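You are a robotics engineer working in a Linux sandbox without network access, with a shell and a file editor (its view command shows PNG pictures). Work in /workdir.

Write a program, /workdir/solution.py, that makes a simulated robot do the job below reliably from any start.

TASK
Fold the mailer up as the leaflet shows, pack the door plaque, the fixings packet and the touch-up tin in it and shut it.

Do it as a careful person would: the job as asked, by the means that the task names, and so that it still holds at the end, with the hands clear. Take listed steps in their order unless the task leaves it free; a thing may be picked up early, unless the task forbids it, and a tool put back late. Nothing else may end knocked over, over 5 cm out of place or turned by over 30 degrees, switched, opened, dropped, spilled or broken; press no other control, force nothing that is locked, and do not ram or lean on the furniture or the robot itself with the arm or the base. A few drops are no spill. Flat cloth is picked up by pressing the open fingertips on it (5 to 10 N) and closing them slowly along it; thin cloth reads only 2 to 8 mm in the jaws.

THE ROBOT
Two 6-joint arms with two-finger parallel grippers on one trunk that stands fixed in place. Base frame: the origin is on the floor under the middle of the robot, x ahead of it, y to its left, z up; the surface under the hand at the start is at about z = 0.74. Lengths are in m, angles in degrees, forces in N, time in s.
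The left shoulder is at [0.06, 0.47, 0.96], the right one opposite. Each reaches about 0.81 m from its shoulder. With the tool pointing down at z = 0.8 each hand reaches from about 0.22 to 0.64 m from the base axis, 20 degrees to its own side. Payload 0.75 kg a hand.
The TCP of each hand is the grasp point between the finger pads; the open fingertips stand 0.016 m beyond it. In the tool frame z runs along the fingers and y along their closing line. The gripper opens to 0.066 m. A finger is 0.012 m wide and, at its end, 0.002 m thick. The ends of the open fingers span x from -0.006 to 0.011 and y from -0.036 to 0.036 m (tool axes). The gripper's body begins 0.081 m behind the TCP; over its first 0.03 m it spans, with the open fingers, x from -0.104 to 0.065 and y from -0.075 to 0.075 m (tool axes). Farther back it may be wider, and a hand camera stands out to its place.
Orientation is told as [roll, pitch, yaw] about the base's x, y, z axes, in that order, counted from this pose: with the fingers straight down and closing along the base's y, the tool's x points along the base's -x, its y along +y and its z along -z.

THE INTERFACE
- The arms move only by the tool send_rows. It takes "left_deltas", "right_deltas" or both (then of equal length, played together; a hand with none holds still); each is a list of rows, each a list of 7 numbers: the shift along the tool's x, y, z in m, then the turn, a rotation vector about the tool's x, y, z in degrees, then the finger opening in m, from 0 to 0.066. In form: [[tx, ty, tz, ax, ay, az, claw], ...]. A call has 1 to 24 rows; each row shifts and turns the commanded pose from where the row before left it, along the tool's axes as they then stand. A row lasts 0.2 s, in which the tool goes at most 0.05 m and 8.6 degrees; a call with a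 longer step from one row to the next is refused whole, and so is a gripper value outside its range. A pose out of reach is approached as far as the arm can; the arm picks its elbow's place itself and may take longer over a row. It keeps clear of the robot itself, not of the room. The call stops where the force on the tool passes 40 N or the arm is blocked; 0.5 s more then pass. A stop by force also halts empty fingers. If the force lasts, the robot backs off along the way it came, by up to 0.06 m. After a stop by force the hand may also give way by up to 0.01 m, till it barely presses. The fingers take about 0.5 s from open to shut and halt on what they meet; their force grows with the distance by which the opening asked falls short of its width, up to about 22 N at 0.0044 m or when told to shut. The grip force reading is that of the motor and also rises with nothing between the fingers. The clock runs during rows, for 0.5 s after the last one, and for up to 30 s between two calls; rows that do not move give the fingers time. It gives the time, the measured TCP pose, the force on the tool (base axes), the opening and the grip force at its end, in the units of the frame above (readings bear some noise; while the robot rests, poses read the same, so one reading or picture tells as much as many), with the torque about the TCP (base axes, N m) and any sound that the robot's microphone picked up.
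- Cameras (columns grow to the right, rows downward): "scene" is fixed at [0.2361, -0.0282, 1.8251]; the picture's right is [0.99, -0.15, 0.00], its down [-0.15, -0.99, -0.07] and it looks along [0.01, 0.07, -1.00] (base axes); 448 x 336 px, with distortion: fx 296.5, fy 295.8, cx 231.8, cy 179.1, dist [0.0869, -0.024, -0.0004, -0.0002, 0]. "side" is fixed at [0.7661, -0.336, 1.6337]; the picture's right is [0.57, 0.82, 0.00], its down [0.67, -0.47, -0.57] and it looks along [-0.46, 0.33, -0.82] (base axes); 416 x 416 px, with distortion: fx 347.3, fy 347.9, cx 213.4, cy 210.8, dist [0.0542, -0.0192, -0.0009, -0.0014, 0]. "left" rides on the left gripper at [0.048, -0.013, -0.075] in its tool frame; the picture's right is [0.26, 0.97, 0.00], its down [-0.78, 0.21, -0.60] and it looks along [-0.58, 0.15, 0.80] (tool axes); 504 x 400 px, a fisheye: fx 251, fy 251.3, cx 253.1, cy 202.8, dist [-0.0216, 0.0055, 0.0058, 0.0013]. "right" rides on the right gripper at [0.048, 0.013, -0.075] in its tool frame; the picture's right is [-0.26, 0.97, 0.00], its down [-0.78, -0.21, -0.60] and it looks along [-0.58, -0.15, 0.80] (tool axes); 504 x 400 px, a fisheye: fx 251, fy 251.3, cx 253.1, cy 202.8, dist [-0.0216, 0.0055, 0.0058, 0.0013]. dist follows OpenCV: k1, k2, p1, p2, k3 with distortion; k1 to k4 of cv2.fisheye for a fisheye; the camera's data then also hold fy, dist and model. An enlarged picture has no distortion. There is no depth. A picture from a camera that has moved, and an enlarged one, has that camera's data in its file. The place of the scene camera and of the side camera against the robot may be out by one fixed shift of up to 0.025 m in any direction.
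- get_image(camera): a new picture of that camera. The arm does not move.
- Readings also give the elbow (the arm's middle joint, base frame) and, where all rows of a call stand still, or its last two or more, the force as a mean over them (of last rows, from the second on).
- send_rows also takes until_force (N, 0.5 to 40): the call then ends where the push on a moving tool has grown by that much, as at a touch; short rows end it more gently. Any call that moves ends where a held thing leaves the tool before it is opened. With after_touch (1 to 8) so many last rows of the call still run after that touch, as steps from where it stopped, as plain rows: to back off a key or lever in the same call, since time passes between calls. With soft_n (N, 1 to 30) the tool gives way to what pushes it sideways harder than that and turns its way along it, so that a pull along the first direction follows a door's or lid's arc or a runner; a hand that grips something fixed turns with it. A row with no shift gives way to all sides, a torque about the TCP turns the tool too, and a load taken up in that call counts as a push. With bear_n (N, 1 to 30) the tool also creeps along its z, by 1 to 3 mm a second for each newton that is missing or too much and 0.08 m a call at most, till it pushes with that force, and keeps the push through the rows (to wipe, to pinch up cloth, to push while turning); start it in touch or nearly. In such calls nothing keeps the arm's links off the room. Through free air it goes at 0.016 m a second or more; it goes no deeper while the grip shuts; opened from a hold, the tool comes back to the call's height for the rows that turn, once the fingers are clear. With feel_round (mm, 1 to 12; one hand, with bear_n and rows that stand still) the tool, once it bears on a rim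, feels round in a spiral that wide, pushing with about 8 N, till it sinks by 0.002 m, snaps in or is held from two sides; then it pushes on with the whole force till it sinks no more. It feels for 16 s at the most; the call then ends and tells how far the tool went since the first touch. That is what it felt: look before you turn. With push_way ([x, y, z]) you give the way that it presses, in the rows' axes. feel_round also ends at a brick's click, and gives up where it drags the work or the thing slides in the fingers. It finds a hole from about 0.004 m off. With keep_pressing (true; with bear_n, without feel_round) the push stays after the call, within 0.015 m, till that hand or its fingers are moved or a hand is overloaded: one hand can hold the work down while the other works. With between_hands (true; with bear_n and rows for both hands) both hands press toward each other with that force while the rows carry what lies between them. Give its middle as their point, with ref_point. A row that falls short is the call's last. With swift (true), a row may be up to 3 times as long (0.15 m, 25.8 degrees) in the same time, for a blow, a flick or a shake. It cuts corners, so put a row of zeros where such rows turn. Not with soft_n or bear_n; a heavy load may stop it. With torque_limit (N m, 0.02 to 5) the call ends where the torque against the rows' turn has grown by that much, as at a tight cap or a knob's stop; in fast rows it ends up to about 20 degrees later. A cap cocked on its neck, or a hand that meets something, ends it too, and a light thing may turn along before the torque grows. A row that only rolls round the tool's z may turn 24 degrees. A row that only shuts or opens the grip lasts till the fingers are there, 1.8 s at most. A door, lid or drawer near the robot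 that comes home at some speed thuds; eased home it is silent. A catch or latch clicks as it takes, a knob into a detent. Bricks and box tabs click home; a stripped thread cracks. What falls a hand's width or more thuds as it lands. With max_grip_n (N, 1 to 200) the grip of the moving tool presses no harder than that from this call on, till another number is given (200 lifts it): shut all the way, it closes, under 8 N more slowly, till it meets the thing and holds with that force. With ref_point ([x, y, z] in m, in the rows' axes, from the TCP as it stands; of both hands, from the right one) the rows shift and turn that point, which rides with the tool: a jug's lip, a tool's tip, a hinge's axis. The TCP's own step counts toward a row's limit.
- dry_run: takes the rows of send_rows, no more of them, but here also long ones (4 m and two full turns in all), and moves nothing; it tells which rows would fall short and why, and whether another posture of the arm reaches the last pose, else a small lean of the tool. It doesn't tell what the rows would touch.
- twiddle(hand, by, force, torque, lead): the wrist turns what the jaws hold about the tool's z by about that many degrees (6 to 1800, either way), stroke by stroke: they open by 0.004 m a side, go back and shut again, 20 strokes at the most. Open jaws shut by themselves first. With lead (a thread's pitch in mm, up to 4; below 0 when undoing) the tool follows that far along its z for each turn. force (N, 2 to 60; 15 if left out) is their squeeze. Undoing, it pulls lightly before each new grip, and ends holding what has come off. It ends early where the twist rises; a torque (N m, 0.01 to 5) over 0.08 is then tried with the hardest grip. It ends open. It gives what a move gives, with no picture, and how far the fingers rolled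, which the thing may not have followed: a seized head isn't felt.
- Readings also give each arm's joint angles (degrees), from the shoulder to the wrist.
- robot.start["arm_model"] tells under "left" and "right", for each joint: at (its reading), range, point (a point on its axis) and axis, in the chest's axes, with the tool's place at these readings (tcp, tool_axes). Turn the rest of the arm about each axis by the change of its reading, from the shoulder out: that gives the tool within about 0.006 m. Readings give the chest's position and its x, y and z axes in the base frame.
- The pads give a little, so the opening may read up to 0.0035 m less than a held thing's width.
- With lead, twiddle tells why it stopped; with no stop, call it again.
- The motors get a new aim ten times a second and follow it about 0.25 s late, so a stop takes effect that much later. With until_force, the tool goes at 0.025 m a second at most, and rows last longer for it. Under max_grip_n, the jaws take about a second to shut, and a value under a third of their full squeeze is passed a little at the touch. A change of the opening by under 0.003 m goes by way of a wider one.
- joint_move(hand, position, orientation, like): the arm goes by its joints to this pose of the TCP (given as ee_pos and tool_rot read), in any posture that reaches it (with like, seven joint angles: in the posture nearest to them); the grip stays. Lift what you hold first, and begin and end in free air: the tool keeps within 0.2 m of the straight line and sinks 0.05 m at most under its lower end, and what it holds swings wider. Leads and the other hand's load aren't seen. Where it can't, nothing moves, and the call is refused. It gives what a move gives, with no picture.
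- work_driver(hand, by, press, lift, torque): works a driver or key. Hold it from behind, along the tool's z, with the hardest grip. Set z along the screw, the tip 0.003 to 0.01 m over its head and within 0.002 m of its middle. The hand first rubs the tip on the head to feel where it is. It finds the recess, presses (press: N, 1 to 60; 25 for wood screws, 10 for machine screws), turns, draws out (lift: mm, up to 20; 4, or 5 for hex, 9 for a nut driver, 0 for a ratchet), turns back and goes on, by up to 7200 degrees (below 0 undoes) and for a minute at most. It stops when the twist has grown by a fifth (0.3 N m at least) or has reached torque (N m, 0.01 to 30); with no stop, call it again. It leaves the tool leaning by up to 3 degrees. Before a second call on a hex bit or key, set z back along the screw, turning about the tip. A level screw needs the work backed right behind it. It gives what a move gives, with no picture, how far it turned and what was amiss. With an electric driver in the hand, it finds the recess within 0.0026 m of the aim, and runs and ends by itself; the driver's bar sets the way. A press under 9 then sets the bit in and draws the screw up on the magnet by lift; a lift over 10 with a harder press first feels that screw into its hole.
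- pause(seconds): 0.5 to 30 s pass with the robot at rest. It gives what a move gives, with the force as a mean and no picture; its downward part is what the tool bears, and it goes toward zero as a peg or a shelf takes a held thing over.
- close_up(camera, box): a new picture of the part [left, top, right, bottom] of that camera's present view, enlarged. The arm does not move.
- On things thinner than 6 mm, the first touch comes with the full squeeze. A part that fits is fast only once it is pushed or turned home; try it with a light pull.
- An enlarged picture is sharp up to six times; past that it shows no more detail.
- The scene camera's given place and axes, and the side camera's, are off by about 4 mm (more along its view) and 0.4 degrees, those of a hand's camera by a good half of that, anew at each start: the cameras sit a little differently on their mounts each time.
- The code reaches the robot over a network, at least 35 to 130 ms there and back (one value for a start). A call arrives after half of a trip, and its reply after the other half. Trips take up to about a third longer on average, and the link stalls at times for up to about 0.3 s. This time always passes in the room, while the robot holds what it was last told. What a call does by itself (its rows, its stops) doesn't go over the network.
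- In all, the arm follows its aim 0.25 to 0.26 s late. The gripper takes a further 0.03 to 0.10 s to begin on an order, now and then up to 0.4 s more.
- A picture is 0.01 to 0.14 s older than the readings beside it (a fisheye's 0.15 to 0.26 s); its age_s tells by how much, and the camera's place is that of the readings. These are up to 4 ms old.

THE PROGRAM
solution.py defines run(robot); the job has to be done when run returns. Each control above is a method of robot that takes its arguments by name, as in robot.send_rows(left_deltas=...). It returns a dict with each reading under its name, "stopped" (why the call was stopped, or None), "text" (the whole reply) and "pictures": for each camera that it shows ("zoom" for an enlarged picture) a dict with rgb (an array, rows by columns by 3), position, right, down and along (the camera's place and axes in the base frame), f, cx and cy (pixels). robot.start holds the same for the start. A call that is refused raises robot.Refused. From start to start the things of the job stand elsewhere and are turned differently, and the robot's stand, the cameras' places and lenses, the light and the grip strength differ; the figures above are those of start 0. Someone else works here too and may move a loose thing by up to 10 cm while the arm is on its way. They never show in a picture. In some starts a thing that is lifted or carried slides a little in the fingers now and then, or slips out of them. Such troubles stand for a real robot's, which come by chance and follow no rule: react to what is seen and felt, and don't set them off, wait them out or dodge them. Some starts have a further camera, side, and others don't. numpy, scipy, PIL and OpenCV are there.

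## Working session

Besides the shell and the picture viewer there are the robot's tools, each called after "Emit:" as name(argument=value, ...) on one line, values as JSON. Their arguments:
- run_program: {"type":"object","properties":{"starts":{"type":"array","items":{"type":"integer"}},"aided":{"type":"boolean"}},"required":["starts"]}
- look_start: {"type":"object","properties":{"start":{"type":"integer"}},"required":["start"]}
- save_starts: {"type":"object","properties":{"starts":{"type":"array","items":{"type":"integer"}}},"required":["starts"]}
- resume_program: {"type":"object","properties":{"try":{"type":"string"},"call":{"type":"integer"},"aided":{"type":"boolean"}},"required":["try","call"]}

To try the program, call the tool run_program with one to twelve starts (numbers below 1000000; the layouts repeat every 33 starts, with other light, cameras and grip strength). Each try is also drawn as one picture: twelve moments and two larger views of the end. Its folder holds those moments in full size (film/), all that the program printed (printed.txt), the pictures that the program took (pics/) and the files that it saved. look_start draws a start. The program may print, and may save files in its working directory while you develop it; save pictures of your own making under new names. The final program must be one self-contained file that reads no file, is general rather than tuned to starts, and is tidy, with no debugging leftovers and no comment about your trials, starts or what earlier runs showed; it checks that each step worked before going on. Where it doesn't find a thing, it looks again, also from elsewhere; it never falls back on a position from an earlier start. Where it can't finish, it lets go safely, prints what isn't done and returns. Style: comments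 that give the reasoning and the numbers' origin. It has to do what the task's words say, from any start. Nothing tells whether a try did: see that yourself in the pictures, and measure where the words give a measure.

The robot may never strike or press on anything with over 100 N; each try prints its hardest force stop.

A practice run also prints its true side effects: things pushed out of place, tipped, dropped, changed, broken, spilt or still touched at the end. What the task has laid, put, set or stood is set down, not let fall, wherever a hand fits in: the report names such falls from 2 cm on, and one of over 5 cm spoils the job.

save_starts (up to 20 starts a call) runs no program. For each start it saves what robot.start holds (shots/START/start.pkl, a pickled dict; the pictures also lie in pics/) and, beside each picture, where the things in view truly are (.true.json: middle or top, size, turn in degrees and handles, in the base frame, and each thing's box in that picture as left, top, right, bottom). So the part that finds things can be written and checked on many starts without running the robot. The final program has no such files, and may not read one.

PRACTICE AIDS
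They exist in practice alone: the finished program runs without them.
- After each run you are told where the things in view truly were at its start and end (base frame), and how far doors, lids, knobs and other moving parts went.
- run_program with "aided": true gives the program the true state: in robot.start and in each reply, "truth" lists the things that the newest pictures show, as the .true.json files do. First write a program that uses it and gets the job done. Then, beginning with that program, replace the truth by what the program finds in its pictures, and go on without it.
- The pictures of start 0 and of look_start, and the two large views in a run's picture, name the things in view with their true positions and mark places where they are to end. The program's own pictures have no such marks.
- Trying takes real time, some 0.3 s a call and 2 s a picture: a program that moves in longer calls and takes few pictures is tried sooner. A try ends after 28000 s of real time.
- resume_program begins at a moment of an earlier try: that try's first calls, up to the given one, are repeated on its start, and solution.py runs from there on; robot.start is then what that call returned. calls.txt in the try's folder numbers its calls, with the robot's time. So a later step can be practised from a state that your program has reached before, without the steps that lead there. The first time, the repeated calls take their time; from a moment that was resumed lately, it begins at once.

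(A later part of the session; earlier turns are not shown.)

```bash
cd /workdir; wc -l *.py; cat core.py
```

```text
   136 chk.py
   303 core.py
    86 dev.py
    36 dry.py
    83 har.py
    81 lib0.py
   264 old_stages.py
     3 solution.py
   621 stages.py
   110 vis.py
    58 vis2.py
  1781 total
import numpy as np
import cv2
from scipy.optimize import least_squares
from scipy.spatial.transform import Rotation

HANDS = ("left", "right")
TABLE = 0.74
R_DOWN = np.diag([-1.0, 1.0, -1.0])
TIP = np.array([0.003, 0.0, 0.0163])
MAX_OPEN = 0.066
JOINTS = [0, 1, 3, 4, 5, 6]
LAG = np.radians([[-0.15, -1.85, -0.3, -0.1, -0.3, -0.3], [0.15, 0.25, 0.65, 0.3, 0.1, 0.1]])


STIFFNESS = np.array([140, 170, 250, 70, 100, 30.0])


def rot(v):
    return cv2.Rodrigues(np.asarray(v, float))[0]


def rotvec(R):
    return Rotation.from_matrix(R).as_rotvec()


def unit(v):
    v = np.asarray(v, float)
    return v / np.linalg.norm(v)


def frame(z, y):
    z = unit(z)
    y = unit(np.asarray(y, float) - z * np.dot(y, z))
    return np.stack([np.cross(y, z), y, z], 1)


def project(c, P):
    P = np.atleast_2d(P) - c["position"]
    x, y, z = P @ c["right"], P @ c["down"], P @ c["along"]
    if c.get("model") == "fisheye":
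        r = np.hypot(x, y) + 1e-12
        th = np.minimum(np.arctan2(r, z), 1.5)
        k = c["dist"]
        d = th * (1 + k[0] * th**2 + k[1] * th**4 + k[2] * th**6 + k[3] * th**8)
        u, v = d * x / r, d * y / r
    else:
        z = np.maximum(z, 1e-3)
        u, v = x / z, y / z
        if c.get("model") == "radial":
            k1, k2, p1, p2, k3 = c["dist"]
            r2 = np.minimum(u * u + v * v, 1.5)
            s = 1 + k1 * r2 + k2 * r2**2 + k3 * r2**3
            u, v = (u * s + 2 * p1 * u * v + p2 * (r2 + 2 * u * u),
                    v * s + p1 * (r2 + 2 * v * v) + 2 * p2 * u * v)
    return np.stack([c["f"] * u + c["cx"], c.get("fy", c["f"]) * v + c["cy"]], 1)


def carried(c, R, t):
    """The camera after the rigid motion x -> R x + t."""
    d = dict(c, position=R @ c["position"] + t)
    for k in ("right", "down", "along"):
        d[k] = R @ c[k]
    return d


def nudged(c, x, about):
    R = rot(x[:3])
    return carried(c, R, about - R @ about + x[3:])


class Arm:
    """th: 6 joint offsets, 3 base shift, 2 base tilt, 6 camera mount"""
    PRIOR = np.r_[[0.03, 0.02, 0.02, 0.07, 0.07, 0.05], [0.01] * 3, [0.002] * 2, [0.003] * 3, [0.0025] * 3]

    def __init__(self, name, start):
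        m = start["arm_model"][name]
        self.name = name
        chest, axes = np.array(start["chest position"]), np.array(start["chest axes"]).T
        self.at = np.radians(m["at"])[JOINTS]
        self.limits = np.radians(m["range"])[JOINTS]
        self.axes = [axes @ unit(m["axis"][j]) for j in JOINTS]
        self.points = [chest + axes @ m["point"][j] for j in JOINTS]
        self.tcp = chest + axes @ m["tcp"]
        self.tool = Rotation.from_matrix(axes @ np.array(m["tool_axes"]).T).as_matrix()
        self.th = np.zeros(17)
        self.read(start)
        self.aim = self.pose_read
        self.goal_q = self.q.copy()
        self.side = np.zeros(6)
        self.push = np.zeros(3)
        self.bend = np.zeros(6)
        self.lag = LAG.copy()
        self.grip = min(self.opening, MAX_OPEN)

    def fk(self, q):
        R, t, A, O = np.eye(3), np.zeros(3), [], []
        for a, o, d in zip(self.axes, self.points, q - self.at):
            a, o = R @ a, R @ o + t
            Q = rot(a * d)
            R, t = Q @ R, Q @ (t - o) + o
            A.append(a)
            O.append(o)
        p = R @ self.tcp + t
        return p, R @ self.tool, np.vstack([np.transpose(A), np.cross(A, p - np.array(O)).T])

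    def true(self, q, th=None):
        th = self.th if th is None else th
        p, R, J = self.fk(q + th[:6])
        Q = rot([th[9], th[10], 0])
        return self.points[1] + Q @ (p - self.points[1]) + th[6:9], Q @ R, J

    def ik(self, p, R, q, model=None):
        for _ in range(40):
            p1, R1, J = (model or self.true)(q)
            e = np.r_[rotvec(R @ R1.T), p - p1]
            if np.abs(e).max() < 1e-5:
                return q
            dq = np.linalg.solve(J.T @ J + 1e-6 * np.eye(6), J.T @ e)
            q = q + dq * min(1, 0.3 / np.abs(dq).max())
        return None

    def posture(self, p, R):
        """The joint angles for a pose with the wrist bent the usual way, wherever the arm is now."""
        for lean in ([0, 0], [0.8, -0.5], [-0.8, -0.5]):
            q = self.ik(p, R, self.at + [0, 0.3, 0, *lean, 0])
            if q is not None:
                if np.sin(q[4]) < 0:
                    q = q + [0, 0, 0, np.pi, -2 * q[4], np.pi]
                return (q + np.pi) % (2 * np.pi) - np.pi

    def read(self, r):
        n = self.name
        R = Rotation.from_euler("xyz", r[n + "_tool_rot"], degrees=True).as_matrix() @ R_DOWN
        self.pose_read = (np.array(r[n + "_ee_pos"]), R)
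        q = np.radians(r[n + "_joint angles"])[JOINTS]
        fine = self.ik(*self.pose_read, q, self.fk)
        self.q = fine if fine is not None and np.abs(fine - q).max() < 0.01 else q
        self.opening = r[n + "_opening"]
        self.force = np.array(r[n + "_wrist_force"])

    @property
    def pose(self):
        return self.true(self.q)[:2]

    @property
    def goal(self):
        return self.true(self.goal_q)[:2]

    def in_tool(self, c):
        p, R = self.pose_read
        return carried(c, R.T, -R.T @ p)

    def camera(self, c_tool, q=None, th=None):
        th = self.th if th is None else th
        p, R, _ = self.true(self.q if q is None else q, th)
        return carried(nudged(c_tool, th[11:], c_tool["position"]), R, p)

    def row(self, q, grip, push):
        _, R, J = self.fk(q)
        bend = J.T @ np.r_[np.cross(R @ TIP, push), push] / STIFFNESS
        self.side = np.clip(self.side + (q + bend - self.goal_q - self.bend) / np.radians(0.15), -1, 1)
        self.goal_q, self.grip, self.push, self.bend = q, grip, push, bend
        lag = self.lag[0] + (self.lag[1] - self.lag[0]) * (self.side + 1) / 2
        lag[1] *= np.hypot(*(self.aim[0] - self.points[1])[:2]) / 0.5
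        p, R, _ = self.fk(q + bend + lag)
        p0, R0 = self.aim
        self.aim = (p, R)
        return [*map(float, R0.T @ (p - p0)), *map(float, np.degrees(rotvec(R0.T @ R))), float(grip)]

    def learn(self, joints, gain):
        for j in np.flatnonzero(joints & (np.abs(self.side) > 0.99)):
            k = int(self.side[j] > 0)
            self.lag[k, j] += gain * np.clip(self.goal_q[j] - self.q[j], -0.015, 0.015)
        self.lag = np.clip(self.lag, LAG - 0.025, LAG + 0.025)
        self.lag[1] = np.maximum(self.lag[1], self.lag[0] + 0.4 * (LAG[1] - LAG[0]))

    def resync(self):
        self.aim = self.pose_read
        self.goal_q = self.q.copy()
        self.side, self.push, self.bend = np.zeros(6), np.zeros(3), np.zeros(6)


class Trouble(Exception):
    pass


class Body:
    def __init__(self, robot):
        self.robot = robot
        self.reply = robot.start
        self.arm = {h: Arm(h, robot.start) for h in HANDS}
        self.sounds = []

    def take(self, r):
        self.reply = r
        for a in self.arm.values():
            a.read(r)
        return r

    def jump(self, hand, p, R):
        a = self.arm[hand]
        q = a.ik(np.asarray(p, float), R, a.goal_q)
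        p, R, _ = a.fk(q)
        rpy = Rotation.from_matrix(R @ R_DOWN).as_euler("xyz", degrees=True)
        like = np.insert(np.degrees(q), 2, 0)
        self.take(self.robot.joint_move(hand=hand, position=p.tolist(), orientation=rpy.tolist(), like=like.tolist()))
        a.aim, a.goal_q = (p, R), q
        a.side[:] = 0

    def move(self, step=0.025, turn=6.5, **ways):
        """ways: hand -> list of (p, R, opening); the hands pass their n-th waypoints together."""
        opts = {k: ways.pop(k) for k in list(ways) if k not in HANDS}
        ways = {h: w for h, w in ways.items() if w}
        state = {h: (*self.arm[h].goal, self.arm[h].grip, self.arm[h].push, self.arm[h].goal_q) for h in ways}
        plan = {h: [] for h in ways}
        for i in range(max(map(len, ways.values()))):
            legs, n = {}, 1
            for h, w in ways.items():
                p, R, g, F, _ = state[h]
                p2, R2, g2, F2 = (*w[i], np.zeros(3))[:4] if i < len(w) and w[i] is not None else (p, R, g, F)
                legs[h] = (p2 - p, rotvec(R.T @ R2), g if g2 is None else g2, F2 - F)
                n = max(n, np.linalg.norm(legs[h][0]) / step, np.degrees(np.linalg.norm(legs[h][1])) / turn, np.linalg.norm(F2 - F) / 3)
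            n = int(np.ceil(n - 1e-3))
            for h, (dp, dr, g, dF) in legs.items():
                p, R, _, F, q = state[h]
                a = self.arm[h]
                for k in range(1, n + 1):
                    q = a.ik(p + dp * k / n, R @ rot(dr * k / n), q)
                    if q is None or np.any(q < a.limits[:, 0]) or np.any(q > a.limits[:, 1]):
                        raise Trouble(f"the {h} hand cannot reach {np.round(p + dp * k / n, 3)} {q if q is None else np.degrees(q).round()}")
                    plan[h].append((q, g, F + dF * k / n))
                state[h] = (p + dp, R @ rot(dr), g, F + dF, q)
        return self.send(plan, **opts)

    def travel(self, **ways):
        """Like move, but evenly in the joints, so that the wrist unwinds on the way."""
        plan = {h: [] for h in ways}
        now = {h: (self.arm[h].goal_q, self.arm[h].grip) for h in ways}
        for i in range(max(map(len, ways.values()))):
            to = dict(now)
            for h, w in ways.items():
                if i < len(w):
                    q, a = self.arm[h].posture(*w[i][:2]), self.arm[h]
                    if q is None or np.any(q < a.limits[:, 0]) or np.any(q > a.limits[:, 1]):
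                        raise Trouble(f"the {h} hand cannot reach {np.round(w[i][0], 3)} {q if q is None else np.degrees(q).round()}")
                    to[h] = (q, now[h][1] if w[i][2] is None else w[i][2])
            n = 1 + int(max(np.max(np.degrees(np.abs(to[h][0] - now[h][0])) / [4, 4, 5, 8, 7, 8]) for h in ways))
            for h in ways:
                plan[h] += [(now[h][0] + (to[h][0] - now[h][0]) * (k + 1) / n, to[h][1], np.zeros(3)) for k in range(n)]
            now = to
        return self.send(plan)

    def send(self, plan, free=False, **opts):
        before = {h: self.arm[h].q for h in plan}
        rows = {h: [] for h in plan}
        steps_all, owner = list(zip(*plan.values())), []
        for i, steps in enumerate(steps_all):
            new = [np.array(self.arm[h].row(*x)) for h, x in zip(plan, steps)]
            n = int(1 + max(max(np.linalg.norm(d[:3]) / 0.048, np.linalg.norm(d[3:6]) / 8.4) for d in new))
            owner += [i] * n
            for h, d in zip(plan, new):
                rows[h] += [[*(d[:3] @ rot(np.radians(d[3:6]) * k / n) / n).tolist(), *(d[3:6] / n).tolist(), float(d[6])] for k in range(n)]
        for k in range(0, max(map(len, rows.values())), 24):
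            r = self.take(self.robot.send_rows(**{h + "_deltas": rows[h][k:k + 24] for h in rows}, **opts))
            extra = [l for l in r["text"].split("\n") if not l.startswith(("time", "left_", "right_", "chest", "stops so far")) and "joints allow" not in l]
            stopped = r["stopped"] or "out of reach" in r["text"]
            if extra:
                print("   >>", r["time"], extra)
            if stopped:
                break
        if stopped:
            keep = {h: (a.goal_q, a.grip, a.push) for h, a in self.arm.items()}
            for a in self.arm.values():
                a.resync()
            if "left the tool" not in r["text"]:
                raise Trouble(r["stopped"] or "out of reach")
            row = k + int(r["text"].split("stopped in row ")[1].split()[0])
            rest = {h: plan[h][owner[row - 1]:] if h in plan else [keep[h]] * (len(steps_all) - owner[row - 1]) for h in HANDS}
            return self.send(rest, free, **opts)
        elif free:
            for h in plan:
                a = self.arm[h]
                last = plan[h][-1][0] - (plan[h][-2][0] if len(plan[h]) > 1 else before[h])
                a.learn((np.abs(a.q - before[h]) > np.radians(0.3)) & (np.abs(last) > np.radians(0.1)), 0.4)
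        return not stopped

    def error(self, hand):
        a = self.arm[hand]
        return a.pose[0] - a.goal[0]

    def settle(self, *hands, tol=0.0008, tries=4):
        for _ in range(tries):
            todo = [h for h in hands if np.linalg.norm(self.error(h)) > tol]
            if not todo:
                return True
            for h in todo:
                a = self.arm[h]
                e = a.goal_q - a.q
                off = np.abs(e) > np.radians([0.05, 0.05, 0.08, 0.15, 0.12, 0.3])
                a.learn(off & (e * a.side > 0), 0.9)
                a.side = np.where(off, np.sign(e), a.side)
            self.send({h: [(self.arm[h].goal_q, self.arm[h].grip, self.arm[h].push)] * 2 for h in todo})
        return False
```

```bash
cd /workdir; cat dev.py har.py lib0.py tools/sol.sh
```

```text
import sys,time,pickle,os
from core import *
from vis2 import *
from vis import fit_cam
from lib0 import truth, zoom
np.set_printoptions(precision=2,suppress=True,linewidth=200)
SHORT={'front wall':'front','back wall':'back','lid':'lid','tuck flap':'tuck'}
for s,n in(('left','L'),('right','R')):
    for a,b in(('outer wall','outer'),('wall top','top'),('inner wall','inner'),('back ear','earB'),('front ear','earF'),('lid wing','wing')): SHORT[f'{s} {a}']=b+n
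def tang(r): return {SHORT[n[7:]]:t['now'] for n,t in truth(r).items() if 'now' in t}
class Box:
    def __init__(s,x,y,yaw): s.set(x,y,yaw)
    def set(s,x,y,yaw): s.o=np.array([x,y,TABLE]); s.yaw=yaw; s.R=rot([0,0,yaw])
    def p(s,*v): return s.o+s.R@np.array(v,float)/1000
    def inv(s,p): return s.R.T@(p-s.o)*1000
    def pose(s,tip,z,y,g=0,finger=0,F=(0,0,0)):
        R=s.R@frame(z,y); return (s.p(*tip)-R@(TIP+[0,finger*g/2,0]),R,g,s.R@np.array(F,float))
    def tip(s,a,finger=0):
        p,R=a.pose; return s.inv(p+R@(TIP+[0,finger*a.opening/2,0])).round(1)
def tbox(r):
    m=truth(r)['mailer']; return Box(*m['centre'][:2],np.radians(m['yaw']))
def tilt(deg,az):
    """tool axis leaning so that the hand lies toward azimuth az (box frame)"""
    a,z=np.radians(deg),np.radians(az); return np.array([-np.sin(a)*np.cos(z),-np.sin(a)*np.sin(z),-np.cos(a)])
def calibrate(B,box):
    views={h:[] for h in HANDS}; pics={h:[] for h in HANDS}
    for (x,y,z,lean,az,yaw) in((150,40,170,0,0,0),(150,110,120,15,0,-35),(190,60,90,35,0,-85),(130,-10,130,25,-40,-60),(120,150,110,20,60,10),(130,60,80,15,0,30)):
        W={}
        for h,s in(('left',-1),('right',1)):
            zz=tilt(lean,az)*[s,1,1]; yy=np.array([-np.cos(np.radians(yaw)),s*np.sin(np.radians(yaw)),0])
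            W[h]=[box.pose((s*x,y,z),zz,yy,MAX_OPEN),None]
        B.move(free=True,**W)
        for h in HANDS:
            a=B.arm[h]; ct=a.in_tool(B.robot.get_image(camera=h)['pictures'][h]); pics[h].append(ct)
            c=a.camera(ct); p=a.pose[0]; f=fit_cam(c,box.p(0,0,T),box.R,p)
            if f and f['n']>80: views[h].append((a.q.copy(),ct,f['cam'],p,sqrt_info(np.linalg.inv(f['cov'])/.5**2,np.r_[[.002]*3,[.0005]*3])))
    for h in HANDS:
        a=B.arm[h]; c=dict(pics[h][0],rgb=np.max([p['rgb'] for p in pics[h]],0)); x,H,q=fit_mount(c,a.opening)
        a.th,r=fit_arm(a,views[h],(x,sqrt_info(H/.4**2,np.r_[[.0005]*3,[.0003]*3])),box.o,box.R)
        print(h,'mount q',q,'res',r,'th',np.degrees(a.th[:6]),a.th[6:9]*1e3,np.degrees(a.th[9:14]),a.th[14:]*1e3)
    return views
def begin(robot):
    B=Body(robot); box=tbox(robot.start)
    B.move(free=True,step=.04,**{h:[(np.array([.33,s*.25,1.0]),R_DOWN,None)] for h,s in(('left',1),('right',-1))})
    key='/workdir/cache/th_%d.pkl'%int(1e4*abs(robot.start['left_ee_pos'][0])+1e7*abs(robot.start['right_ee_pos'][1]))
    if os.path.exists(key):
        for h,th in pickle.load(open(key,'rb')).items(): B.arm[h].th=th
    else:
        calibrate(B,box); pickle.dump({h:B.arm[h].th for h in HANDS},open(key.split('/')[-1],'wb'))
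    return B,box
def rep(B,box,tag='',f=(0,0)):
    r=B.reply; m=truth(r).get('mailer'); L,R=B.arm['left'],B.arm['right']
    mm='' if not m else f"M{box.inv(np.array(m['centre'])).round(0)} {m['yaw']} t{m['tilt']}"
    print(tag,r['time'],'L',box.tip(L,f[0]),(box.R.T@L.force).round(0),'R',box.tip(R,f[1]),(box.R.T@R.force).round(0),mm,' '.join(f'{k}={v:.0f}' for k,v in sorted(tang(r).items()) if abs(v)>.9))
def arc(H,u,th,r,t=0):
    """point of a flap with hinge point H, flat direction u (box frame): th degrees up, r along it, t off its mid-plane (inner side +)"""
    a=np.radians(th); u=np.array([*u,0.]); z=np.array([0,0,1.])
    return np.array([*H,1.5])+r*(u*np.cos(a)+z*np.sin(a))+t*(z*np.cos(a)-u*np.sin(a))
SG={'left':-1,'right':1}
def mir(v,s): return np.array(v,float)*[s,1,1]
def drag(B,box,to,X=125,dz=-6):
    P=lambda b,z:{h:[b.pose((s*X,0,z),mir(tilt(15,-20),s),[-1,0,0])] for h,s in SG.items()}
    B.move(**P(box,60),free=True); B.move(**P(box,12),free=True); B.move(**P(box,dz),step=.005); rep(B,box,'press')
    n=int(max(np.linalg.norm(to.o-box.o),abs(to.yaw-box.yaw)*.125)/.008)+1
    W=[P(Box(*(box.o+(to.o-box.o)*t)[:2],box.yaw+(to.yaw-box.yaw)*t),dz) for t in np.arange(1,n+1)/n]
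    B.move(**{h:[w[h][0] for w in W] for h in SG}); rep(B,to,'dragged')
    B.move(**P(to,12),step=.006); rep(B,to,'up'); B.move(**P(to,60),free=True)
    return tbox(B.reply)
LOG=[]
_take=Body.take
def take(s,r):
    _take(s,r)
    for h,a in s.arm.items():
        qc=a.ik(*a.aim,a.q,a.fk); J=a.fk(a.q)[2]
        if qc is not None: LOG.append((h,r['time'],a.q.copy(),qc,a.goal_q.copy(),a.side.copy(),J.T@np.r_[r[h+'_torque'],r[h+'_wrist_force']]))
    pickle.dump(LOG,open('log.pkl','wb'))
    return r
Body.take=take
def tipzoom(robot,a,finger,half=45,cache={}):
    h=a.name
    if h not in cache: cache[h]=Arm(h,robot.start).in_tool(robot.start['pictures'][h])
    c=nudged(cache[h],a.th[11:],cache[h]['position']); return zoom(robot,h,c,TIP+[0,finger*a.opening/2,0],half)
def seezoom(robot,a,P,half=45,cache={}):
    h=a.name
    if h not in cache: cache[h]=Arm(h,robot.start).in_tool(robot.start['pictures'][h])
    return zoom(robot,h,a.camera(cache[h]),P,half)
"""development harness: stages with checkpoints"""
from dev import *
import glob
Body.take=_take=sys.modules['dev']._take
class Counted:
    def __init__(s,robot,n=0): s.__dict__.update(r=robot,n=n,start=robot.start,Refused=robot.Refused)
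    def __getattr__(s,k):
        f=getattr(s.r,k)
        def g(**a):
            s.n+=1; return f(**a)
        return g
class S: pass
def save(s,name):
    s.last=dict(LAST); B=s.B; rb=B.robot; rp=B.reply; B.robot=None; B.reply={k:v for k,v in rp.items() if k!='pictures'}
    pickle.dump((s,rb.n,rb.start),open(f'ck_{name}.pkl','wb')); B.robot=rb; B.reply=rp; print(f'== {name} call {rb.n}')
def play(robot,stages,resume=None):
    if resume:
        s,n,st=pickle.load(open(glob.glob('/workdir/runs/%03d_*/ck_%s.pkl'%resume)[0],'rb')); s.B.robot=Counted(robot,n); s.B.robot.start=st; LAST.update(getattr(s,'last',{}))
        d=max(np.abs(np.array(robot.start[h+'_ee_pos'])-s.B.reply[h+'_ee_pos']).max() for h in HANDS)
        if d>.001: print('RESUME MISMATCH',d)
    else:
        s=S(); s.B,s.box=begin(Counted(robot))
    for f in stages:
        f(s); save(s,f.__name__)
def see(s,*cams):
    T={}
    for c in cams or('scene','side'):
        if c in s.B.robot.start['pictures']: r=s.B.robot.get_image(camera=c); T.update({t['name']:t for t in r['truth']})
    s.B.reply=dict(s.B.reply,truth=list(T.values())); LAST.update(tang(s.B.reply))
def shot(s,P=(0,0,30),half=60,cam='side'):
    r=zoom(s.B.robot,cam,s.B.robot.start['pictures'][cam],s.box.p(*P),half); return r
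def ints(v): return str(np.round(v).astype(int).tolist()).replace(' ','')
def st(s,tag,keys=None,f=(0,0),force=False):
    B,box=s.B,s.box; r=B.reply; m=truth(r).get('mailer'); t=tang(r); LAST.update(t); o=f'{tag} {r["time"]:.0f}s'
    for h,k in zip(HANDS,f):
        if k is not None: o+=f' {h[0].upper()}'+ints(box.tip(B.arm[h],k))+('F'+ints(box.R.T@B.arm[h].force) if force else '')
    if m: o+=' M'+str(box.inv(np.array(m['centre'])).round().astype(int).tolist()).replace(' ','')+f"{m['yaw']-np.degrees(box.yaw):+.0f} t{m['tilt']}"
    print(o,' '.join(f'{k}={v:g}' for k,v in sorted(t.items()) if (k in keys if keys else abs(v)>.9)))
def drag(s,to,X=110,Y=40,F=5.5,lean=15,az=0):
    B,box=s.B,s.box
    P=lambda b,z,f=0,v=(0,0):{h:[b.pose((g*X,np.clip(Y-g*X*np.tan((box.yaw+to.yaw+np.pi)/2),-38,40),z),mir(tilt(lean,az),g),[-1,0,0],F=(0,0,-f))] for h,g in SG.items()}
    B.move(**P(box,60),free=True); B.move(**P(box,12),free=True)
    B.move(**{h:P(box,3)[h]+P(box,3,F)[h] for h in SG},step=.005)
    n=int(max(np.linalg.norm(to.o-box.o),abs(to.yaw-box.yaw)*X/1000)/.006)+1
    W=[P(Box(*(box.o+(to.o-box.o)*t)[:2],box.yaw+(to.yaw-box.yaw)*t),3,F) for t in np.arange(1,n+1)/n]
    B.move(**{h:[w[h][0] for w in W]+[None] for h in SG}); s.box=to; st(s,'dragged',force=True)
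    B.move(**{h:P(to,3)[h]+P(to,12)[h]+P(to,60)[h] for h in SG},step=.015)
    s.box=tbox(B.reply)
LOC=pickle.load(open('/workdir/cache/loc.pkl','rb')); LAST={}
def tbox(r):
    T=truth(r); LAST.update(tang(r)); F=fold(LAST); A,W=[],[]
    if 'mailer' in T: A.append([0,0]); W.append(T['mailer']['centre'][:2])
    now=tang(r)
    for n,t in T.items():
        if 'now' not in t: continue
        k=SHORT[n[7:]]; j=k; ok=True
        while PANELS[j]['parent']: ok&=j in now; j=PANELS[j]['parent']
        if ok:
            for p,w in zip(LOC[k],(t['centre'],t['pivot'])): A.append((F[k][:3,:3]@p+F[k][:3,3])[:2]); W.append(w[:2])
    A=np.array(A)/1000; W=np.array(W); a,w=A-A.mean(0),W-W.mean(0)
    yaw=np.arctan2(np.sum(a[:,0]*w[:,1]-a[:,1]*w[:,0]),np.sum(a*w)) if len(A)>3 else np.radians(T['mailer']['yaw'])
    return Box(*(W.mean(0)-rot([0,0,yaw])[:2,:2]@A.mean(0)),yaw)
def fix(s): s.box=tbox(s.B.reply); return s.box
def torque(th,most,k):
    """hinge moment at th degrees for a hinge that has been bent to `most` before"""
    most=max(most,th,5); return max(0,k*np.radians(th-.58*(most-5)))
def RX(d): return rot([np.radians(d),0,0])
def notch(box,th,X,r,alpha,off,g,t=-1.5,most=0,T=0,k=1.0,load=1):
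    """lower finger under the back wall's right corner"""
    Q=RX(th); a,o=np.radians([alpha,off]); ax=Q@np.array([np.cos(a)*np.cos(o),np.sin(a)*np.cos(o),np.sin(o)])
    f=load*torque(th,most,k)/(r/1000)
    return box.pose(Q@[X,r,t]+[0,54,1.5],-ax,-Q[:,2],g,1,Q@[0,-T*f,f])
def ori(lean,az,roll):
    z=tilt(lean,az); a=np.radians(az); y0=np.array([np.sin(a),-np.cos(a),0]); return z,rot(z*np.radians(roll))@y0
def goto(s,to,tol=.008):
    for i in range(3):
        if np.linalg.norm(to.o-s.box.o)<tol and abs(to.yaw-s.box.yaw)<.045: break
        drag(s,Box(*(to.o+.07*(to.o-s.box.o))[:2],to.yaw+.2*(to.yaw-s.box.yaw)),Y=40 if max(to.o[0],s.box.o[0])<.34 else 0)
    print('at',s.box.o.round(3).tolist(),round(np.degrees(s.box.yaw),1))
def ex(s,*skip,**ang):
    s.ang=dict(getattr(s,'ang',{}),**ang); s.skip=skip
def snap(s): pass
def angs(s): return dict(LAST,**tang(s.B.reply))
import numpy as np, time
from scipy.spatial.transform import Rotation as Rot
np.set_printoptions(precision=4,suppress=True,linewidth=200)
R0=np.diag([-1.,1,-1])
def rpy2R(a): return Rot.from_euler('xyz',a,degrees=True).as_matrix()@R0
def R2rpy(R): return Rot.from_matrix(R@R0).as_euler('xyz',degrees=True)
class Bot:
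    def __init__(s,robot):
        s.r=robot; s.last=robot.start
        s.cmd={h:[np.array(s.last[h+'_ee_pos']),rpy2R(s.last[h+'_tool_rot']),min(.066,s.last[h+'_opening'])] for h in('left','right')}
    def meas(s,h): return np.array(s.last[h+'_ee_pos']),rpy2R(s.last[h+'_tool_rot'])
    def path(s,h,wps,step=.03,ang=7):
        p,R,g=s.cmd[h]; out=[]
        for w in wps:
            p2=p if w[0] is None else np.array(w[0],float); R2=R if w[1] is None else w[1]; g2=g if len(w)<3 or w[2] is None else w[2]
            rv=Rot.from_matrix(R.T@R2).as_rotvec()
            n=int(max(1,np.ceil(np.linalg.norm(p2-p)/step),np.ceil(np.degrees(np.linalg.norm(rv))/ang)))
            for i in range(1,n+1): out.append((p+(p2-p)*i/n,R@Rot.from_rotvec(rv*i/n).as_matrix(),g2))
            p,R,g=p2,R2,g2
        return out
    def go(s,left=None,right=None,step=.03,ang=7,**kw):
        P={h:s.path(h,w,step,ang) for h,w in(('left',left),('right',right)) if w}
        n=max(map(len,P.values()))
        for h in P: P[h]+= [P[h][-1]]*(n-len(P[h]))
        for k in range(0,n,24):
            a={}
            for h in P:
                p,R,g=s.cmd[h]; rows=[]
                for p2,R2,g2 in P[h][k:k+24]:
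                    rows.append([*map(float,R.T@(p2-p)),*map(float,Rot.from_matrix(R.T@R2).as_rotvec(degrees=True)),float(g2)]); p,R,g=p2,R2,g2
                a[h+'_deltas']=rows; s.cmd[h]=[p,R,g]
            s.last=s.r.send_rows(**a,**kw)
            if s.last['stopped']:
                print('STOP',s.last['stopped'])
                if 'measured one' in s.last['stopped']:
                    for h in s.cmd: s.cmd[h][:2]=s.meas(h)
                break
        return s.last
    def show(s,tag=''):
        for h in('left','right'):
            p,R=s.meas(h); c=s.cmd[h]
            print(tag,h,'t',s.last['time'],'p',p,'err mm',((p-c[0])*1000).round(1),'rot err',Rot.from_matrix(R@c[1].T).as_rotvec(degrees=True).round(1),'F',s.last[h+'_wrist_force'],'open',s.last[h+'_opening'])
import cv2
def project(c,P):
    P=np.atleast_2d(P)-c['position']; x=P@c['right'];y=P@c['down'];z=P@c['along']
    m=c.get('model'); fy=c.get('fy',c['f'])
    if m=='fisheye':
        r=np.hypot(x,y)+1e-12; th=np.arctan2(r,z); k=c['dist']
        d=th*(1+k[0]*th**2+k[1]*th**4+k[2]*th**6+k[3]*th**8); u,v=d*x/r,d*y/r
    else:
        u,v=x/z,y/z
        if m=='radial':
            k1,k2,p1,p2,k3=c['dist']; r2=u*u+v*v; s=1+k1*r2+k2*r2**2+k3*r2**3
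            u,v=u*s+2*p1*u*v+p2*(r2+2*u*u),v*s+p1*(r2+2*v*v)+2*p2*u*v
    return np.stack([c['f']*u+c['cx'],fy*v+c['cy']],1)
def zoom(robot,cam,c,P,half):
    u,v=project(c,P)[0]; H,W=c['rgb'].shape[:2]
    hw=half; hh=half*H/W
    u=min(max(u,hw),W-hw); v=min(max(v,hh),H-hh)
    return robot.close_up(camera=cam,box=[int(u-hw),int(v-hh),int(u+hw),int(v+hh)])
def frame(z,y):
    z=np.array(z,float);z/=np.linalg.norm(z); y=np.array(y,float);y-=z*(y@z);y/=np.linalg.norm(y)
    return np.stack([np.cross(y,z),y,z],1)
def truth(r):
    return {t['name']:t for t in r.get('truth',[])}
def angs(r):
    T=truth(r); o=[]
    for n in sorted(T):
        if 'now' in T[n] and abs(T[n]['now'])>.4: o.append(f"{''.join(w[0] if w in('left','right','front','back') and len(n.split())>3 else w[:5] for w in n.split()[1:])}={T[n]['now']}")
    m=T.get('mailer',{})
    return f"{m.get('centre')} {m.get('yaw')} t{m.get('tilt')} "+' '.join(o)
class MF:
    def __init__(s,r):
        m=truth(r)['mailer']; s.o=np.array([*m['centre'][:2],.740]); s.R=Rot.from_euler('z',m['yaw'],degrees=True).as_matrix()
    def p(s,x,y,z): return s.o+s.R@np.array([x,y,z])/1000
    def inv(s,p): return s.R.T@(p-s.o)*1000
    def pose(s,tip,z,y,g=0,finger=0):
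        R=s.R@frame(z,y)
        return (s.p(*tip)-R@np.array([0,finger*g/2,.016]),R,g)
    def tip(s,b,h,finger=0):
        p,R=b.meas(h); return s.inv(p+R@np.array([0,finger*b.last[h+'_opening']/2,.016])).round(1)
#!/bin/bash
# usage: sol.sh "a,b,c" [run ck]
R=""; [ -n "$2" ] && R=",($2,\"$3\")"
printf 'import sys; sys.path.insert(0,"/workdir")\nfrom stages import *\ndef run(robot): play(robot,[%s]%s)\n' "$1" "$R" > /workdir/solution.py
cd /workdir && python3 -c "import solution"
```

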